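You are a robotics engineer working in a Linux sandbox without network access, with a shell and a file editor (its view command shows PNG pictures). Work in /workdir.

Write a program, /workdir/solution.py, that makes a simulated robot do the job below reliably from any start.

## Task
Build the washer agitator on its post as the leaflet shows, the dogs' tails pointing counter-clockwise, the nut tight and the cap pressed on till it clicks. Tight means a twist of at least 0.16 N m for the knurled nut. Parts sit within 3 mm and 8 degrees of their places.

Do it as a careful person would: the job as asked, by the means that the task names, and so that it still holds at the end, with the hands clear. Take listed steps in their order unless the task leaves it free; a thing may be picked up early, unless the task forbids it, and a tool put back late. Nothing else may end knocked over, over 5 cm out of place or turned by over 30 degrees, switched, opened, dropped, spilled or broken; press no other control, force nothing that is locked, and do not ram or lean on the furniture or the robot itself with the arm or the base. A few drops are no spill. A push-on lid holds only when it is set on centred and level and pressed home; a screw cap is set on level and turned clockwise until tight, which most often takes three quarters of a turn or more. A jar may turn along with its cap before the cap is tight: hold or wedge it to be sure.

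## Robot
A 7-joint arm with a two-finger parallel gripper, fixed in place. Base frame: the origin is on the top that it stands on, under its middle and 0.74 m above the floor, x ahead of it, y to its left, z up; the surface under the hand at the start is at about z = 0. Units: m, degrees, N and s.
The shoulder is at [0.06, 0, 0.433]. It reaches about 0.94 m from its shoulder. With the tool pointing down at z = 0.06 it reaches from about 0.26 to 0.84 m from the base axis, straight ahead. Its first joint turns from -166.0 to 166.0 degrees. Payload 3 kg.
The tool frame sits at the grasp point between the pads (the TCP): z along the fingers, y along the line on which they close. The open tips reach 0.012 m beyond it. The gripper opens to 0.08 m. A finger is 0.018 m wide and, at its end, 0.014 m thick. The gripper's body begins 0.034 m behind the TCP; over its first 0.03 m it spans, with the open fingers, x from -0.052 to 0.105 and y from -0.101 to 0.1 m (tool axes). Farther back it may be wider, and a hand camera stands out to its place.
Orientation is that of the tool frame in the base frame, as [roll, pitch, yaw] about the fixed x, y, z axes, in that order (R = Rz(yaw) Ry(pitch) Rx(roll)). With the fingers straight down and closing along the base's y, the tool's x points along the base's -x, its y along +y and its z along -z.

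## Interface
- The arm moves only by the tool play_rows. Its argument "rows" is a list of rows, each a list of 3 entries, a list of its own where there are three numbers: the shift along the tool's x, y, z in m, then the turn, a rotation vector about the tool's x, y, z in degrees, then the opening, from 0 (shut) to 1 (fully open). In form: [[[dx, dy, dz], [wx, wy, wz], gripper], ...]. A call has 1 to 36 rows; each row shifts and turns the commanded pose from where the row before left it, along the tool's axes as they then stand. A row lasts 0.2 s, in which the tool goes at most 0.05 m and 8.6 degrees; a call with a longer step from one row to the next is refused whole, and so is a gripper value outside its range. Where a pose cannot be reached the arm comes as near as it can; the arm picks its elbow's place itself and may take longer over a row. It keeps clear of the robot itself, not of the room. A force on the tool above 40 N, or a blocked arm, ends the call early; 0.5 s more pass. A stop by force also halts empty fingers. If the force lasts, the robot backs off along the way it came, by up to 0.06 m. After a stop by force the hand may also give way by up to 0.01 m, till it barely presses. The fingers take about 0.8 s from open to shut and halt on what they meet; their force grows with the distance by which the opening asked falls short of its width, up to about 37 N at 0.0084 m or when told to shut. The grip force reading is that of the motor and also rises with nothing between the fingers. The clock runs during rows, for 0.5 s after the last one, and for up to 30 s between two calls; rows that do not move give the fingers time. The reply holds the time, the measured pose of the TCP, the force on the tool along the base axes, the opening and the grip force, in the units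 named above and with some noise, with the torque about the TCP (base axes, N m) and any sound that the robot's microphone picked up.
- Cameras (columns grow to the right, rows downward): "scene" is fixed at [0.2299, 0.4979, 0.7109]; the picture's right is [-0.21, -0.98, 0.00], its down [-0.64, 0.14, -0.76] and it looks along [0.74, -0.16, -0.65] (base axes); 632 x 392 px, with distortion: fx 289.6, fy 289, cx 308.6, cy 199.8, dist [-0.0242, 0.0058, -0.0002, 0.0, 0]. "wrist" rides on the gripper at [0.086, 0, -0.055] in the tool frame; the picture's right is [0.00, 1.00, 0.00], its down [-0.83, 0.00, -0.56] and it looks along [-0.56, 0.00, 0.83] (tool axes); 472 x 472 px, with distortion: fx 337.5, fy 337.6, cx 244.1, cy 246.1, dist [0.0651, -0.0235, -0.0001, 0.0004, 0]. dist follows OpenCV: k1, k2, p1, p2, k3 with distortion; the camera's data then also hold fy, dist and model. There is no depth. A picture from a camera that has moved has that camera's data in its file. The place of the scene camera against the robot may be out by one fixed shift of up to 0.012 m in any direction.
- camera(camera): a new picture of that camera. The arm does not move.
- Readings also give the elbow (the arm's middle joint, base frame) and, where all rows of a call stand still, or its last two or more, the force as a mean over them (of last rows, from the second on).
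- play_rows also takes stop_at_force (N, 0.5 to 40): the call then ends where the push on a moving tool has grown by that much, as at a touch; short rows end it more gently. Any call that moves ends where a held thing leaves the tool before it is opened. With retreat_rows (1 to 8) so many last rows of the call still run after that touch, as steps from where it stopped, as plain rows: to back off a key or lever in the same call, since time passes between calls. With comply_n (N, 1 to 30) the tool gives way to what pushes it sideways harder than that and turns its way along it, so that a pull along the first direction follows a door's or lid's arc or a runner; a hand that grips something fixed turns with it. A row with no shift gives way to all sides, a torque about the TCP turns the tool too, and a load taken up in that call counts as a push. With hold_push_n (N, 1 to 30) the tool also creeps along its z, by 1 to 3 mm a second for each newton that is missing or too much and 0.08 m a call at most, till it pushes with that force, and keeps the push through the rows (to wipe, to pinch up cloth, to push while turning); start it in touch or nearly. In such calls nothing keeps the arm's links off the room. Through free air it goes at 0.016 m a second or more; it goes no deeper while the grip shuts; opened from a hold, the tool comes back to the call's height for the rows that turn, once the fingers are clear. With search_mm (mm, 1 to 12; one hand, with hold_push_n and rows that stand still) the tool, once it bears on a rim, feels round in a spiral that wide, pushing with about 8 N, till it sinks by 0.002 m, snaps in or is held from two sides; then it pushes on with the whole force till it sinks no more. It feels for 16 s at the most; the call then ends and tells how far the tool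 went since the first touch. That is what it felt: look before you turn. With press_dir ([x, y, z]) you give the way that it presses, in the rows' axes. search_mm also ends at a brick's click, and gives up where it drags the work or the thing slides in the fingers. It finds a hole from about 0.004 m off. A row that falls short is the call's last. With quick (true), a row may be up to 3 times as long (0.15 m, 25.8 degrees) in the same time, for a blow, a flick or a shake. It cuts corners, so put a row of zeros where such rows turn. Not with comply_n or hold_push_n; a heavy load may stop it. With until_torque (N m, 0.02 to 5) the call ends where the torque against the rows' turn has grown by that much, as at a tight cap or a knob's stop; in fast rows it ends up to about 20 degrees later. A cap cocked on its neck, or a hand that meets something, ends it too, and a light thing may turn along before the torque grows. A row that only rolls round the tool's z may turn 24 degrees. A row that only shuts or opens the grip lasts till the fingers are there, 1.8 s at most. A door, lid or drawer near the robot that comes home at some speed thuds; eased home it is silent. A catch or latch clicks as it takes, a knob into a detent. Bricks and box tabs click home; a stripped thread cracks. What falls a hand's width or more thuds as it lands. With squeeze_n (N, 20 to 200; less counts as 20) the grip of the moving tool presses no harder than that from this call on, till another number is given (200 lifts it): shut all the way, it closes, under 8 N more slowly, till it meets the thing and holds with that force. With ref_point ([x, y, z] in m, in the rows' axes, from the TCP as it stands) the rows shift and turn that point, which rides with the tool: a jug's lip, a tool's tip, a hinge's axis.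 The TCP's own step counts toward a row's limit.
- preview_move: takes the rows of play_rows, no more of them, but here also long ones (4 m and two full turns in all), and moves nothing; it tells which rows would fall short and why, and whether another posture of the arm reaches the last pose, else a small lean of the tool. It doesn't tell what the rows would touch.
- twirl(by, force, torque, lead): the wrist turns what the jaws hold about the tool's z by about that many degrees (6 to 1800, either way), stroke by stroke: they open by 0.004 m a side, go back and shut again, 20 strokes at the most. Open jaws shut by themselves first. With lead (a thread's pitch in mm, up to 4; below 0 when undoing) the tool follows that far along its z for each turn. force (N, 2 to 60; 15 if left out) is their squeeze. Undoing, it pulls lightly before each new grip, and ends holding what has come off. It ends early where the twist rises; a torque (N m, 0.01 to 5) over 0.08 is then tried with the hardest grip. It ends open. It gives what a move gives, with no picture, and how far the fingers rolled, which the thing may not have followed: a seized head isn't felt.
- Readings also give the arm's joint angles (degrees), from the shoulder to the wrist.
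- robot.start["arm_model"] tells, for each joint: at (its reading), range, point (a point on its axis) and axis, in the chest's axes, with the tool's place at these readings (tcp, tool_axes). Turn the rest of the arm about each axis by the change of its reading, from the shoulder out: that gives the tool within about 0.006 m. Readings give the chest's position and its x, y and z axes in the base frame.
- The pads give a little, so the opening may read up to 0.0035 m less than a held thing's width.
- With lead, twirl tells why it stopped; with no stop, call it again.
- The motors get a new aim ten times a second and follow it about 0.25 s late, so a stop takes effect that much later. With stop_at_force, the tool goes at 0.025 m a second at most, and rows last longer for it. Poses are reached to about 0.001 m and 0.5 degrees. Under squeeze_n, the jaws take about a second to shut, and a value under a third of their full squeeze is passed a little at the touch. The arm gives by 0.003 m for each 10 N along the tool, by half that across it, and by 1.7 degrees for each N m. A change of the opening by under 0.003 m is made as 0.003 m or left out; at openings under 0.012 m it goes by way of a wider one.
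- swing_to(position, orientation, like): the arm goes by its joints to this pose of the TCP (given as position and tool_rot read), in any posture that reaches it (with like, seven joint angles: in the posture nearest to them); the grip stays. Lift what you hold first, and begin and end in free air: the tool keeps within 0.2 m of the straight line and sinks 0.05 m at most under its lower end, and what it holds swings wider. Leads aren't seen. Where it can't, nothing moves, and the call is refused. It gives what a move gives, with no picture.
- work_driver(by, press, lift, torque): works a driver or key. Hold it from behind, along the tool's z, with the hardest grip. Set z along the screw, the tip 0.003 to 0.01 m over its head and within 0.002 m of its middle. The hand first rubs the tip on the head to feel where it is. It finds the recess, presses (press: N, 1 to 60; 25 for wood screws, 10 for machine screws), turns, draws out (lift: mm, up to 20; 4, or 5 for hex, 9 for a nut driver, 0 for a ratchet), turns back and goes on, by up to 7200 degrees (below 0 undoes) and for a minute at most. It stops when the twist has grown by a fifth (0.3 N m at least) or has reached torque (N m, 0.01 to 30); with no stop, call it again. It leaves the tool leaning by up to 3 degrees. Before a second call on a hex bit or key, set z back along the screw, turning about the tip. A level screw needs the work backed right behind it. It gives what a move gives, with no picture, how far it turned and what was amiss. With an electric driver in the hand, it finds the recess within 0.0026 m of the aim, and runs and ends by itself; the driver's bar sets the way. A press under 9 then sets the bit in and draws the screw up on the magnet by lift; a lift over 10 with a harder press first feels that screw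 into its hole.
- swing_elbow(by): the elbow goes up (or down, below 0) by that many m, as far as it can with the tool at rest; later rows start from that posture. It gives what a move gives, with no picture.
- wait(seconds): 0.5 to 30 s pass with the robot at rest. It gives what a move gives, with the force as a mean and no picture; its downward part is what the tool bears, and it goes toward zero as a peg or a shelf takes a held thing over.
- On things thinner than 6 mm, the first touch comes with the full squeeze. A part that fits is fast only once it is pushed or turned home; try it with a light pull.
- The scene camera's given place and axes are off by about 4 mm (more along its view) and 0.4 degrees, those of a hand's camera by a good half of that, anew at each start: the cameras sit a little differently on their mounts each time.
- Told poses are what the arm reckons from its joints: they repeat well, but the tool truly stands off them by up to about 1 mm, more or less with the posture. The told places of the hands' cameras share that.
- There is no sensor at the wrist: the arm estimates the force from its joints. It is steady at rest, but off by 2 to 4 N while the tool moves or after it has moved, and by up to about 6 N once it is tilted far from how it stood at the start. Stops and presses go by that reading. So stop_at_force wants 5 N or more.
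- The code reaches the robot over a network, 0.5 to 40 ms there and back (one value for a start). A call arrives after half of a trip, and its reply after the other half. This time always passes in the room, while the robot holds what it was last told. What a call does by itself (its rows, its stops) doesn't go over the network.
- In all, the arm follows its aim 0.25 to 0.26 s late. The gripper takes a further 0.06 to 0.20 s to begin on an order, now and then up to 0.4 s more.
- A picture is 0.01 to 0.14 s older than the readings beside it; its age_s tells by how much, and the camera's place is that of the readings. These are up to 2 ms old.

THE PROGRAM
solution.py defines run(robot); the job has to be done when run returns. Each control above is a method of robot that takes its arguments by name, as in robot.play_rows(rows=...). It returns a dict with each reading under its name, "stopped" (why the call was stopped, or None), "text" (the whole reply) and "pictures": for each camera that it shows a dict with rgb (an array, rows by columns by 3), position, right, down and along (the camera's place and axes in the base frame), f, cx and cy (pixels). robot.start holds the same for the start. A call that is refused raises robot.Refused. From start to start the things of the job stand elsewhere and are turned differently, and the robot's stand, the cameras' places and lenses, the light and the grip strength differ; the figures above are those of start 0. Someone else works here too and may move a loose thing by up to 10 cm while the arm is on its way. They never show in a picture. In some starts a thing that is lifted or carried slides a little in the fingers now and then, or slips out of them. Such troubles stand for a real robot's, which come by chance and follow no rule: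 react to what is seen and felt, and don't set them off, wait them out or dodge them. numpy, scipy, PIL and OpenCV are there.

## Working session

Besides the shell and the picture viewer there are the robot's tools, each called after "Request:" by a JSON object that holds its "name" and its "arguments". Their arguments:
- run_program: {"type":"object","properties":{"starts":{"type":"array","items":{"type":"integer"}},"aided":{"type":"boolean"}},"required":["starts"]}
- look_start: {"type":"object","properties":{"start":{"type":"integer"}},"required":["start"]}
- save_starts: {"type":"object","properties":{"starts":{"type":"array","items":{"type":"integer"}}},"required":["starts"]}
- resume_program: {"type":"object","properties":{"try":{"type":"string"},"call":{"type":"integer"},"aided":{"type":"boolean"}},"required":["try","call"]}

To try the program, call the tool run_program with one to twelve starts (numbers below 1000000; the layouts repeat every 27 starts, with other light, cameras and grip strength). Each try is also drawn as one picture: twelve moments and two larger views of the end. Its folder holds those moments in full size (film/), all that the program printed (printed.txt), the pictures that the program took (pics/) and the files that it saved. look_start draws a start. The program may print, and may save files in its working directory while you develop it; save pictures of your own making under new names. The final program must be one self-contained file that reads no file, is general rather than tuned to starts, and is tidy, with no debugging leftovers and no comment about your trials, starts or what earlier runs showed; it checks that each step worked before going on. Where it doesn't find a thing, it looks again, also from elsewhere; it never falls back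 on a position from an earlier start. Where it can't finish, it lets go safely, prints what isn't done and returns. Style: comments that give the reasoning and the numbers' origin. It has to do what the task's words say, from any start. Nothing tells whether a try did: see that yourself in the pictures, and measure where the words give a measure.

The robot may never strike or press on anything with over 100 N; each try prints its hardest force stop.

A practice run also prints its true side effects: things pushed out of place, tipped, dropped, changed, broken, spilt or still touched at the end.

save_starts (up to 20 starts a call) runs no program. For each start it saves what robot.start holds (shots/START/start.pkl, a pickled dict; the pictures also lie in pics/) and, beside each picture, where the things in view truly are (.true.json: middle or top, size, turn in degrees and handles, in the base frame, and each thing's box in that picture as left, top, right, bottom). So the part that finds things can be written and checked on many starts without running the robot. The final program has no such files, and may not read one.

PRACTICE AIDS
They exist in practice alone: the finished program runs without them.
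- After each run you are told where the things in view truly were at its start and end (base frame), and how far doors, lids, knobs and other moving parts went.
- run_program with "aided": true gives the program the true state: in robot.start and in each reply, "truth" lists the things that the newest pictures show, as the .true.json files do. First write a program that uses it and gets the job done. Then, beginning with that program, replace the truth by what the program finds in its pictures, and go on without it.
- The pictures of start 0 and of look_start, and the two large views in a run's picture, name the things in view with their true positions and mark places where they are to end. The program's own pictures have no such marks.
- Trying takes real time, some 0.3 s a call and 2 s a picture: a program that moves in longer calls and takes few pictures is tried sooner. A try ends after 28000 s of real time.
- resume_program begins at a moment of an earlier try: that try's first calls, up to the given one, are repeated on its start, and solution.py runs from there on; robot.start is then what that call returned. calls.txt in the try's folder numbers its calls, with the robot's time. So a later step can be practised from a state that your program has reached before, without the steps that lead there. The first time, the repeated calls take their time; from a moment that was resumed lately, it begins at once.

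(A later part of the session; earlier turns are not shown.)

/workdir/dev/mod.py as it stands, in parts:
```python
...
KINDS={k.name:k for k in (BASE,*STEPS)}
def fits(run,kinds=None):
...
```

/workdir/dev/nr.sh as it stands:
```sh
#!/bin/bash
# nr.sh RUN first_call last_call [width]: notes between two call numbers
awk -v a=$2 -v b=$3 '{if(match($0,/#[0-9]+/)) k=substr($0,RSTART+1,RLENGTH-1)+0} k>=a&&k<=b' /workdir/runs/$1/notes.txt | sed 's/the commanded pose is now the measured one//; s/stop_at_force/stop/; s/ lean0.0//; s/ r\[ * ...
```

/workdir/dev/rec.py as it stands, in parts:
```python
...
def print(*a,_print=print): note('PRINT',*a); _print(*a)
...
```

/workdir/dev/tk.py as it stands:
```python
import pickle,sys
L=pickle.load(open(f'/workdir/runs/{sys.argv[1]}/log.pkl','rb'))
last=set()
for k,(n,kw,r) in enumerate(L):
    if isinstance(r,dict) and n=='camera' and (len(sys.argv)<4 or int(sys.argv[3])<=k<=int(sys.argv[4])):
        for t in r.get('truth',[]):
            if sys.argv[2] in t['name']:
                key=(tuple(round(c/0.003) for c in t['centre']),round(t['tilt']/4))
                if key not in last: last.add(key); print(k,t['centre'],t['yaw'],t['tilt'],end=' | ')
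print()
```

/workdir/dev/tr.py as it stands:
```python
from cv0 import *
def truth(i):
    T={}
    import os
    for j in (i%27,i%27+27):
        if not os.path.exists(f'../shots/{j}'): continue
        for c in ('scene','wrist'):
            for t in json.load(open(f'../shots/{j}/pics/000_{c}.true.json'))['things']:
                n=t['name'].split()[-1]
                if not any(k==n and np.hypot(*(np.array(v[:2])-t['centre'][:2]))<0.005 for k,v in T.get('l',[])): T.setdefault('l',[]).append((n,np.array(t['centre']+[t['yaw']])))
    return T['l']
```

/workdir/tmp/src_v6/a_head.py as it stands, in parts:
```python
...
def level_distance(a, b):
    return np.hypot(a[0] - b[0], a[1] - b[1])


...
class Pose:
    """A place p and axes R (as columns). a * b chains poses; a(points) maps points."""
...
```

View /workdir/tmp/m.png

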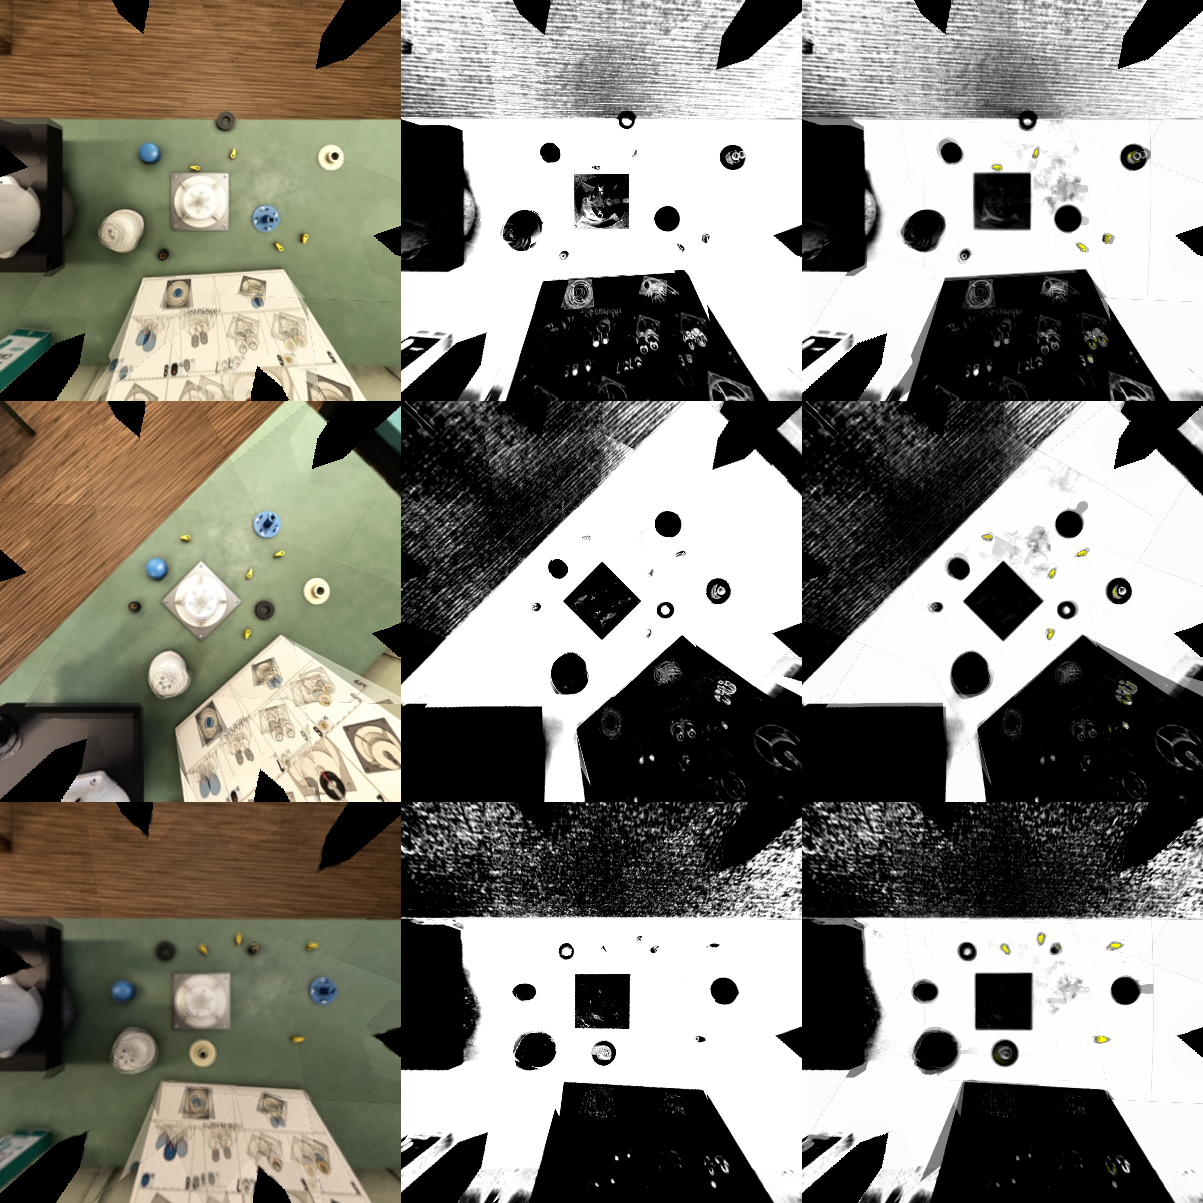

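```bash
cd /workdir; dev/nr.sh 031_start23 22 82 175 | grep -v "m0.[012]" | cut -c1-175; cd dev; python3 tk.py 031_start23 "t dog" 20 591 | cut -c1-1200;  python3 tk.py 031_start23 "nut" 20 591 | cut -c1-400
```

```text
  #23 swing 0  t42.0 p[454.6 403.5 172.7] F[0.2, -0.5, -1.4] o80.0 g0.0 [46, 43, 0, 91, 0, 79, 0] 
 L3 #24 et dog m1.00 p[427.3 383.8 0.4] yaw170.7 d[1.8 1.5 0.0] r[-0.   0.  -9.3] postures 1.00 0.73 0.71 0.89
 L4 #24 g ring m0.82 p[478.2 447.8 0.4] yaw-0.0 d[0.5 2.8 -0.0]
  #25 swing 0  t45.2 p[420.8 378.4 78.2] F[-1.2, -2.5, -0.1] o80.0 g0.1 [47, 37, 0, 128, 0, 15, 61] 
 L5 #26 et dog m1.00 p[427.0 384.1 0.4] yaw169.8 d[-2.6 5.5 -0.0] r[-0.   0.  34.8] postures 1.00 0.59 0.50 0.84
relocate ratchet dog 
pick ratchet dog 
  grip cost 0.0 heading 170 tilt -0
  #27 play_ 1  t50.4 p[420.8 378.4 78.3] F[-1.3, -2.3, -0.1] o45.0 g0.0  
  #28 swing 0  t51.3 p[428.2 376.9 84.4] F[-2.5, -0.9, -0.1] o45.0 g0.1 [45, 36, 0, 128, -2, 16, 57] 
 L6 #29 et dog m1.00 p[427.1 384.1 0.4] yaw170.1 d[-0.1 -0.0 -0.0] r[0.  0.  0.3]
  #30 play_ 6  t53.1 p[427.6 376.3 49.5] F[0.5, -1.4, 0.9] o45.0 g0.1  
  #31 play_ 9 {'stop': 8} t55.5 p[428.0 376.7 14.5] F[2.0, -2.8, 0.8] o45.0 g0.1  
 L7 #32 et dog m0.91 p[427.1 384.1 0.4] yaw168.9 d[-0.1 0.1 -0.0] r[-0.  -0.  -1.2]
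  #33 play_ 1  t57.2 p[428.0 376.7 14.5] F[1.9, -2.8, 0.7] o25.6 g22.6  
  #34 play_ 7  t59.1 p[427.2 377.3 66.2] F[1.2, -1.7, 0.3] o25.6 g23.0  
 L8 #35 et dog m0.78 p[427.0 384.4 51.9] yaw169.4 lean0.1 d[-0.7 0.1 -0.3] r[-0.   0.1  0.5]
put_down 
  #36 swing 0  t60.8 p[427.4 377.1 180.3] F[1.4, 0.6, -1.2] o25.6 g23.6 [45, 22, 1, 132, 0, 26, 56] 
  #37 swing 0  t63.2 p[-43.1 445.1 179.8] F[0.3, -3.3, -0.7] o25.6 g23.3 [104, 14, -1, 145, 1, 20, 12] 
  #38 swing 0  t64.6 p[-43.4 444.7 54.5] F[-0.8, -2.1, 0.2] o25.6 g22.9 [103, 37, 0, 139, 0, 4, 13] 
  #39 play_ 11 {'stop': 6} t67.3 p[-43.0 445.7 14.3] F[0.2, -2.8, 2.8] o25.8 g22.5  
  #40 play_ 1  t68.1 p[-42.9 444.5 14.4] F[0.4, -2.3, 1.7] o25.6 g22.9  
  #41 play_ 1  t69.0 p[-43.2 445.7 14.3] F[0.6, -2.3, 1.1] o35.7 g0.0  
  #42 play_ 8  t71.2 p[-43.4 445.0 84.8] F[-0.5, -2.2, -1.8] o35.7 g0.1  
  #43 play_ 1  t72.3 p[-43.4 445.1 84.8] F[-0.4, -2.3, -2.0] o80.0 g0.1  
inspect ratchet dog
  #44 swing 0  t74.6 p[-60.0 481.0 173.2] F[0.2, -3.0, -3.8] o80.0 g0.1 [101, 33, 3, 110, -2, 71, 1] 
 L9 #45 et dog m1.00 p[-50.4 443.4 0.4] yaw-88.5 d[-3.9 0.4 0.0] r[-0.  -0.   1.5] postures 1.00 0.73 0.61 0.89
  #46 swing 0  t77.7 p[-43.6 438.1 78.1] F[-0.1, -2.2, -0.5] o80.0 g0.0 [103, 32, 0, 142, -2, 6, 15] 
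 L10 #47 et dog m1.00 p[-50.3 443.0 0.4] yaw-89.1 d[-4.5 -1.0 -0.0] r[ 0.  -0.   0.9] postures 1.00 0.50 0.56 0.85
pick ratchet dog 
  grip cost 0.3 heading 91 tilt -25
  #48 play_ 1  t82.5 p[-43.6 438.3 78.1] F[-0.1, -2.2, -0.6] o44.9 g0.0  
  #49 swing 0  t87.7 p[-43.7 471.9 80.1] F[-0.2, -3.1, -0.5] o44.9 g0.0 [97, 39, 4, 118, 2, 48, -172] 
 L11 #50 et dog m0.99 p[-50.6 444.5 0.4] yaw-89.0 d[-1.5 -0.2 -0.0] r[-0.  -0.   0.1]
  #51 play_ 6  t89.5 p[-44.2 458.2 48.6] F[-0.5, -1.6, -2.5] o44.9 g0.0  
  #52 play_ 10 {'stop': 8} t92.1 p[-43.3 443.2 17.0] F[0.2, -0.8, -1.7] o44.9 g0.1  
 L12 #53 et dog m0.97 p[-50.4 445.0 0.4] yaw-90.0 d[-0.5 0.2 -0.0] r[-0. -0. -1.]
  #54 play_ 1  t93.3 p[-43.3 443.3 17.0] F[0.3, -0.7, -1.6] o25.6 g22.5  
  #55 play_ 7  t95.3 p[-43.6 459.9 65.1] F[-1.9, -2.8, -1.3] o25.6 g23.0  
 L13 #56 et dog m0.95 p[-51.0 460.3 48.4] yaw-89.0 lean0.4 d[-1.4 0.3 -0.1] r[-0.   0.4  1. ]
roll_over
put_down 
REFUSED swing_to it found no way there; nothing moved
  #58 swing 0  t98.9 p[-76.3 420.1 57.4] F[-0.2, -3.3, -1.2] o25.6 g22.9 [108, 43, 0, 116, 1, 56, -88] 
REFUSED swing_to it found no way there; nothing moved
  #60 swing 0  t100.8 p[-89.2 401.2 57.2] F[-1.0, -0.6, -3.0] o25.6 g22.8 [108, 44, 2, 115, -4, 61, -44] 
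REFUSED swing_to it found no way there; nothing moved
  #62 swing 0  t102.0 p[-95.2 392.4 57.3] F[-1.0, -3.1, -3.1] o25.6 g22.9 [112, 45, 1, 114, -4, 64, -23] 
REFUSED swing_to it found no way there; nothing moved
TROUBLE in put_down: swing_to was refused (it found no way there; nothing moved)
TROUBLE in roll_over: swing_to was refused (it found no way there; nothing moved)
PRINT setup swing_to was refused (it found no way there; nothing moved)
empty_hand
put_aside
put_down 
REFUSED swing_to it found no way there; nothing moved
REFUSED swing_to it found no way there; nothing moved
  #66 swing 0  t103.9 p[-112.0 381.1 54.2] F[0.1, -4.2, -2.8] o25.6 g22.7 [112, 43, 3, 118, -6, 57, -60] 
REFUSED swing_to it found no way there; nothing moved
REFUSED swing_to it found no way there; nothing moved
TROUBLE in put_down: swing_to was refused (it found no way there; nothing moved)
  #69 play_ 11 {'stop': 6} t106.3 p[-112.5 382.6 27.0] F[1.1, -2.5, 0.1] o25.6 g22.8  stopped in row 9: TOUCH
  #70 play_ 1  t107.3 p[-112.6 381.5 29.3] F[0.5, -4.1, 6.8] o34.3 g0.0  
  #71 play_ 8  t109.4 p[-133.3 420.3 82.2] F[-1.2, -2.6, -2.6] o35.7 g0.1  
  #72 play_ 1  t110.8 p[-133.3 420.2 82.1] F[-1.1, -2.6, -2.5] o79.5 g0.0  
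inspect ratchet dog
  #73 swing 0  t112.9 p[413.8 588.0 173.5] F[-0.9, -2.0, -1.0] o79.5 g0.0 [66, 57, 0, 69, -27, 78, -42] 
 L14 #74 et dog m1.00 p[429.9 548.3 0.4] yaw-11.0 d[-2.6 -2.8 0.0] r[  0.  -0. -11.] postures 1.00 0.75 0.71 0.83
22 [0.243, 0.659, 0.006] 97.0 0 | 22 [0.426, 0.377, 0.006] 170.0 0 | 22 [0.519, 0.612, 0.006] 118.0 0 | 22 [0.431, 0.555, 0.006] -11.0 0 | 35 [0.425, 0.377, 0.058] 170.0 0 | 45 [-0.043, 0.443, 0.006] -89.0 0 | 56 [-0.043, 0.46, 0.054] -89.0 0 | 74 [-0.112, 0.374, 0.006] -101.0 90 | 85 [0.448, 0.553, 0.054] -11.0 0 | 101 [-0.092, 0.367, 0.006] -54.0 0 | 125 [0.243, 0.659, 0.058] 97.0 0 | 132 [-0.058, 0.445, 0.006] 90.0 0 | 143 [-0.059, 0.462, 0.054] 90.0 0 | 162 [-0.129, 0.364, 0.004] 114.0 90 | 260 [0.519, 0.612, 0.058] 118.0 0 | 263 [0.265, 0.488, 0.167] 135.0 0 | 266 [0.265, 0.487, 0.088] 135.0 0 | 269 [0.265, 0.488, 0.07] 135.0 0 | 339 [-0.111, 0.371, 0.006] -103.0 90 | 342 [-0.112, 0.354, 0.006] -94.0 90 | 342 [-0.091, 0.366, 0.058] -70.0 0 | 349 [0.23, 0.707, 0.006] 179.0 0 | 360 [0.206, 0.707, 0.051] 179.0 0 | 363 [0.305, 0.499, 0.168] 45.0 0 | 366 [0.305, 0.498, 0.087] 45.0 1 | 369 [0.266, 0.488, 0.07] 135.0 0 | 369 [0.306, 0.499, 0.07] 45.0 1 | 
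22 [0.095, 0.457, 0.01] 31.0 0 | 173 [0.067, 0.458, 0.05] 31.0 0 | 185 [0.042, 0.431, 0.01] 126.0 0 | 
```

```bash
cd /workdir/dev; python3 tk.py 031_start24 "t dog" 105 662 | tr '|' '\n' | cut -c1-60 | paste - - - ; cd ..; grep -n "^PRINT" runs/031_start24/notes.txt | cut -c1-100 | head -12
```

```text
105 [0.267, 0.415, -0.734] 147.0 0 	 105 [0.701, 0.132, 0.055] 120.0 0 	 105 [0.116, 0.761, -0.734] 30.0 0 
 105 [0.799, -0.08, 0.006] 173.0 0 	 112 [0.432, 0.244, 0.006] 123.0 90 	 123 [0.432, 0.244, 0.058] 121.0 90 
 130 [0.693, 0.157, 0.006] -147.0 90 	 132 [0.641, 0.144, 0.006] -147.0 90 	 137 [0.632, 0.142, 0.006] -147.0 90 
 246 [0.616, 0.166, 0.046] -147.0 90 	 253 [0.663, 0.208, 0.006] -179.0 0 	 264 [0.656, 0.207, 0.057] -179.0 0 
 267 [0.482, 0.058, 0.168] 90.0 0 	 270 [0.482, 0.057, 0.089] 90.0 0 	 273 [0.482, 0.058, 0.07] 90.0 0 
 423 [0.483, 0.063, 0.07] 38.0 0 	 449 [0.785, -0.078, 0.055] 173.0 0 	 452 [0.518, 0.037, 0.168] 0.0 0 
 455 [0.517, 0.039, 0.087] 3.0 1 	 458 [0.517, 0.039, 0.07] 4.0 1 	 465 [0.485, 0.064, 0.07] 35.0 0 
 465 [0.517, 0.037, 0.07] 0.0 0 	 	
56:PRINT setup the ratchet dog is not where it was
165:PRINT setup the ratchet dog is not where it was
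210:PRINT setup the knurled nut is not where it was
375:PRINT Fitting the ratchet dog: the ratchet dog is not where it was.
416:PRINT Fitting the ratchet dog: the ratchet dog is not where it was.
458:PRINT Fitting the ratchet dog: the ratchet dog is not where it was.
506:PRINT Fitting the ratchet dog: the ratchet dog is not where it was.
548:PRINT Fitting the ratchet dog: the fingers did not close on the ratchet dog.
621:PRINT Fitting the ratchet dog: the ratchet dog is not where it was.
652:PRINT Fitting the ratchet dog: there is no way to grip the ratchet dog.
683:PRINT Fitting the ratchet dog: there is no way to grip the ratchet dog.
725:PRINT Fitting the ratchet dog: there is no way to grip the ratchet dog.
```

```bash
cd /workdir; dev/nr.sh 031_start24 102 140 150 | grep -v "m0.[01]\|swing\|play_ [1678] "; echo ...; dev/nr.sh 031_start24 236 256 150 | grep -v "m0.[01]\|swing\|play_ [1678] "; echo ...; dev/nr.sh 031_start24 370 426 170 | grep -v "m0.[01]\|swing"
```

```text
 L28 #102 et dog m0.92 p[699.8 147.5 0.5] yaw119.4 d[-0.6 0.2 -0.0] r[-0.  -0.   0.3]
 L29 #105 et dog m1.00 p[706.9 133.9 48.8] yaw119.8 lean0.4 d[-1.2 -0.0 -0.2] r[-0.   0.3  0.4]
roll_over
put_down 
  #107 play_ 11 {'stop': 6} t189.6 p[439.2 249.4 16.3] F[-0.6, 1.7, 1.8] o25.5 g42.3  
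inspect ratchet dog
 L30 #112 et dog m1.00 p[435.9 237.6 0.5] yaw31.3 d[3.7 -1.2 0.0] r[ 0.   0.  31.3] postures 0.56 1.00 0.97 0.58
 L31 #112 cap m1.00 p[344.5 169.4 0.5] yaw-0.0 d[-0.8 -0.8 -0.0]
 L32 #114 et dog m1.00 p[435.3 237.6 0.5] yaw32.8 d[4.7 -2.0 -0.0] r[ 0.  -0.  32.8] postures 0.49 1.00 0.86 0.54
relocate ratchet dog 
pick ratchet dog 
  grip cost 0.0 heading -147 tilt -0
 L33 #117 et dog m0.94 p[435.1 237.5 0.5] yaw34.2 d[-0.1 -0.0 -0.0] r[ 0.  -0.   1.4]
  #119 play_ 9 {'stop': 8} t208.5 p[430.9 243.7 14.5] F[2.4, 0.1, 1.8] o44.9 g0.1  
 L34 #120 et dog m0.79 p[434.7 237.4 0.5] yaw32.7 d[-0.4 0.1 -0.0] r[ 0.  -0.  -1.5]
 L35 #123 et dog m0.82 p[435.7 236.9 51.8] yaw31.0 lean1.5 d[-0.7 0.2 0.1] r[-0.   1.5 -1.7]
put_down 
  #125 play_ 11 {'stop': 6} t218.6 p[692.6 155.9 14.4] F[0.7, 2.5, -0.8] o25.2 g41.9  stopped in row 11: TOUCH
inspect ratchet dog
 L36 #130 et dog m1.00 p[698.9 159.7 0.5] yaw121.6 d[0.8 3.8 0.0] r[-0.   0.  31.6] postures 0.59 1.00 1.00 0.58
TROUBLE in inspect: the ratchet dog is not where it was
PRINT setup the ratchet dog is not where it was
empty_hand
inspect knurled nut
 L37 #137 ed nut m0.88 p[380.6 -126.5 0.5] yaw-0.0 d[0.2 0.4 0.0] postures 0.88 0.41
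 L38 #137  auger m0.82 p[272.9 -51.0 0.5] yaw0.0 d[-11.5 8.1 0.0]
 L39 #139 ed nut m0.97 p[380.5 -126.6 0.5] yaw-0.0 d[-0.2 -1.3 0.0] postures 0.97 0.48
relocate knurled nut 
pick knurled nut 
  grip cost 0.3 heading -150 tilt 41
...
 L69 #237 et dog m0.98 p[637.8 146.3 0.5] yaw122.6 d[1.7 0.9 -0.0] r[ -0.   -0.  -12.4] postures 0.52 0.98 0.89 0.43
pick ratchet dog 
  grip cost 1.5 heading -57 tilt 45
 L70 #240 et dog m0.87 p[637.6 145.4 0.5] yaw122.9 d[-0.6 0.6 0.0] r[-0.   0.   0.3]
  #242 play_ 10 {'stop': 8} t384.5 p[631.7 141.6 17.6] F[0.2, 1.5, -1.9] o44.5 g0.1  
 L71 #243 et dog m0.76 p[637.6 145.7 0.5] yaw122.2 d[0.3 -0.1 -0.0] r[ 0.  -0.  -0.7]
 L72 #246 et dog m0.82 p[621.8 169.3 40.1] yaw122.4 lean0.2 d[0.1 -0.1 -0.1] r[-0.  -0.2  0.1]
roll_over
put_down 
  #248 play_ 11 {'stop': 6} t395.2 p[669.2 210.0 16.1] F[1.6, 3.6, 0.4] o25.5 g41.6  
inspect ratchet dog
 L73 #253 et dog m1.00 p[662.9 214.3 0.5] yaw-179.0 d[0.4 3.0 0.0] r[-0.  0.  1.] postures 1.00 0.79 0.69 0.94
 L74 #255 et dog m0.97 p[662.6 214.8 0.5] yaw-179.4 d[-0.9 2.5 -0.0] r[-0.  -0.   0.6] postures 0.97 0.54 0.50 0.86
pick ratchet dog 
  grip cost 1.3 heading 1 tilt 10
...
  parts cap[345 170]  dog[801 -80] uger[288 -45] eper[884 160]  nut[-79 479]  dog[467 60]  dog[406 342]
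  parts cap[345 170]  dog[801 -80] uger[288 -45] eper[884 160]  nut[-79 479]  dog[467 60]  dog[358 453]
  parts cap[345 170]  dog[799 -81] eper[883 161] uger[288 -45]  nut[-79 479]  dog[467 60]  dog[358 453]
  parts cap[345 170]  dog[799 -81] eper[883 161] uger[285 -44]  nut[-79 479]  dog[467 60]  dog[358 453]
inspect ratchet dog
 L118 #379 et dog m1.00 p[488.6 56.8 64.5] yaw90.7 d[2.1 -0.9 0.0] r[0.  0.  0.7] postures 1.00 0.75 0.78 0.93
 L119 #381 et dog m0.51 p[472.3 55.5 64.5] yaw-54.2 d[-2.2 -2.3 -0.0] r[ 0.  -0.  -9.2] postures 0.46 0.50 0.51 0.43
relocate ratchet dog 
pick ratchet dog 
  grip cost 5.5 heading -54 tilt 41
  #382 play_ 1  t626.1 p[482.0 50.7 142.2] F[-1.2, 4.3, -0.8] o35.4 g0.0  
 L120 #386 et dog m0.22 p[471.9 56.7 64.5] yaw-54.2 d[-1.2 0.4 -0.0]
TROUBLE in pick: the ratchet dog is not where it was
TROUBLE in relocate: the ratchet dog is not where it was
TROUBLE in install: the ratchet dog is not where it was
PRINT Fitting the ratchet dog: the ratchet dog is not where it was.
install ratchet dog  
empty_hand
  #387 play_ 8  t633.0 p[421.9 137.3 189.6] F[0.9, 1.6, -0.8] o35.4 g0.0  
  #388 play_ 1  t634.1 p[421.8 137.2 190.0] F[1.5, 0.4, 0.0] o79.6 g0.1  
  #389 play_ 1  t634.8 p[421.8 137.2 190.1] F[1.5, 0.3, 0.0] o79.6 g0.1  
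resume_on_post ratchet dog
 L121 #391 et cam m0.86 p[489.0 29.1 60.5] yaw-88.5 d[0.4 -0.2 -0.0] r[-0.  -0.   1.5]
 L122 #391 et dog m0.34 p[489.6 2.2 64.5] yaw-94.4 d[-1.1 0.6 -0.0] r[-0.  -0.  -4.3]
 L123 #391 et dog m0.48 p[516.1 29.6 64.5] yaw-3.4 d[-0.9 0.5 -0.0] r[-0.  -0.  -3.4]
 L124 #391 et dog m1.00 p[488.5 57.0 64.5] yaw90.1 d[-0.1 0.5 0.0] r[-0.  -0.   0.2]
 L125 #391 et dog m0.33 p[458.2 27.0 64.5] yaw-170.6 d[2.8 2.1 0.0] r[-0.   0.   9.4]
survey_again
  parts cap[345 169]  dog[801 -80] eper[884 162] uger[289 -45]  nut[-79 480]  dog[467 60]  dog[107 274]
inspect ratchet dog
 L126 #406 et dog m1.00 p[488.5 56.8 64.5] yaw90.3 d[1.6 -0.7 0.0] r[0.  0.  0.3] postures 1.00 0.69 0.64 0.85
 L127 #408 et dog m0.47 p[473.3 61.9 64.5] yaw-128.2 d[-0.6 -2.6 -0.0] r[ 0.  -0.   6.8] postures 0.45 0.43 0.43 0.47
relocate ratchet dog 
pick ratchet dog 
  grip cost 6.6 heading -68 tilt 41
  #409 play_ 1  t667.6 p[482.4 50.9 141.8] F[1.5, 4.6, 0.0] o44.5 g0.0  
 L128 #413 et dog m0.46 p[474.1 61.6 64.5] yaw-128.1 d[-0.3 0.8 0.0]
  #414 play_ 6  t673.7 p[464.7 85.9 107.9] F[1.0, 3.2, 1.1] o44.5 g0.0  
  #415 play_ 9 {'stop': 8} t676.0 p[473.8 64.8 81.2] F[2.0, 2.5, 0.9] o44.5 g0.0  
 L129 #416 et dog m0.40 p[470.7 59.6 64.5] yaw-126.8 d[3.6 -1.4 -0.0] r[0.  0.  1.4]
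  #417 play_ 1  t677.3 p[478.4 70.6 83.7] F[13.9, 12.3, -0.6] o7.8 g42.1  
TROUBLE in pick: the fingers did not close on the ratchet dog
TROUBLE in relocate: the fingers did not close on the ratchet dog
TROUBLE in install: the fingers did not close on the ratchet dog
PRINT Fitting the ratchet dog: the fingers did not close on the ratchet dog.
install ratchet dog  
empty_hand
  #418 play_ 1  t679.2 p[479.7 76.0 85.8] F[0.3, 1.4, 0.7] o18.0 g0.1  
```

```bash
cd /workdir/dev; python3 - <<'E'
from mod import *
import glob
S={}
for d in sorted(glob.glob('/workdir/runs/02[6-9]*')+glob.glob('/workdir/runs/03[01]*')):
    F=pickle.load(open(d+'/fits.pkl','rb')); L=pickle.load(open(d+'/log.pkl','rb'))
    for i,f in enumerate(F):
        if f['who'] in('bench_measure','check_place') and f['k']:
            p=Pose(*f['pose']); T=L[f['k']][2].get('truth',[]); k=KINDS[f['kind']]
            ok=any(f['kind'].split()[-1] == t['name'].split()[-1] and level_distance(t['centre'],p(k.middle))<0.008 and t['centre'][2]>-0.1 for t in T)
            S.setdefault((f['who'],f['kind'],ok),[]).append(f['match'])
for k,v in sorted(S.items()): print(k,len(v),np.sort(v)[:5].round(2) if k[2] else np.sort(v)[-8:].round(2))
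E
```

```text
('bench_measure', 'bearing ring', False) 1 [0.32]
('bench_measure', 'bearing ring', True) 26 [0.5  0.62 0.67 0.69 0.72]
('bench_measure', 'cap', True) 41 [0.9  0.91 0.94 0.95 0.95]
('bench_measure', 'dog keeper', True) 23 [0.73 0.74 0.86 0.88 0.89]
('bench_measure', 'knurled nut', False) 2 [0.46 0.57]
('bench_measure', 'knurled nut', True) 55 [0.73 0.76 0.76 0.77 0.79]
('bench_measure', 'ratchet cam', True) 26 [0.78 0.79 0.82 0.85 0.85]
('bench_measure', 'ratchet dog', False) 11 [0.3  0.46 0.48 0.56 0.65 0.71 0.72 0.72]
('bench_measure', 'ratchet dog', True) 345 [0.47 0.47 0.48 0.49 0.5 ]
('bench_measure', 'spiral auger', True) 18 [0.8  0.82 0.88 0.89 0.94]
('check_place', 'bearing ring', False) 3 [0.   0.08 0.1 ]
('check_place', 'bearing ring', True) 52 [0.45 0.48 0.53 0.54 0.54]
('check_place', 'cap', True) 42 [0.42 0.45 0.51 0.53 0.57]
('check_place', 'dog keeper', False) 1 [0.04]
('check_place', 'dog keeper', True) 38 [0.58 0.63 0.65 0.7  0.71]
('check_place', 'knurled nut', False) 4 [0.   0.   0.13 0.63]
('check_place', 'knurled nut', True) 46 [0.71 0.73 0.74 0.74 0.75]
('check_place', 'ratchet cam', True) 48 [0.69 0.7  0.71 0.71 0.76]
('check_place', 'ratchet dog', False) 5 [0.   0.06 0.27 0.28 0.54]
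('check_place', 'ratchet dog', True) 259 [0.   0.   0.18 0.22 0.31]
('check_place', 'spiral auger', True) 38 [0.57 0.59 0.6  0.63 0.64]
```

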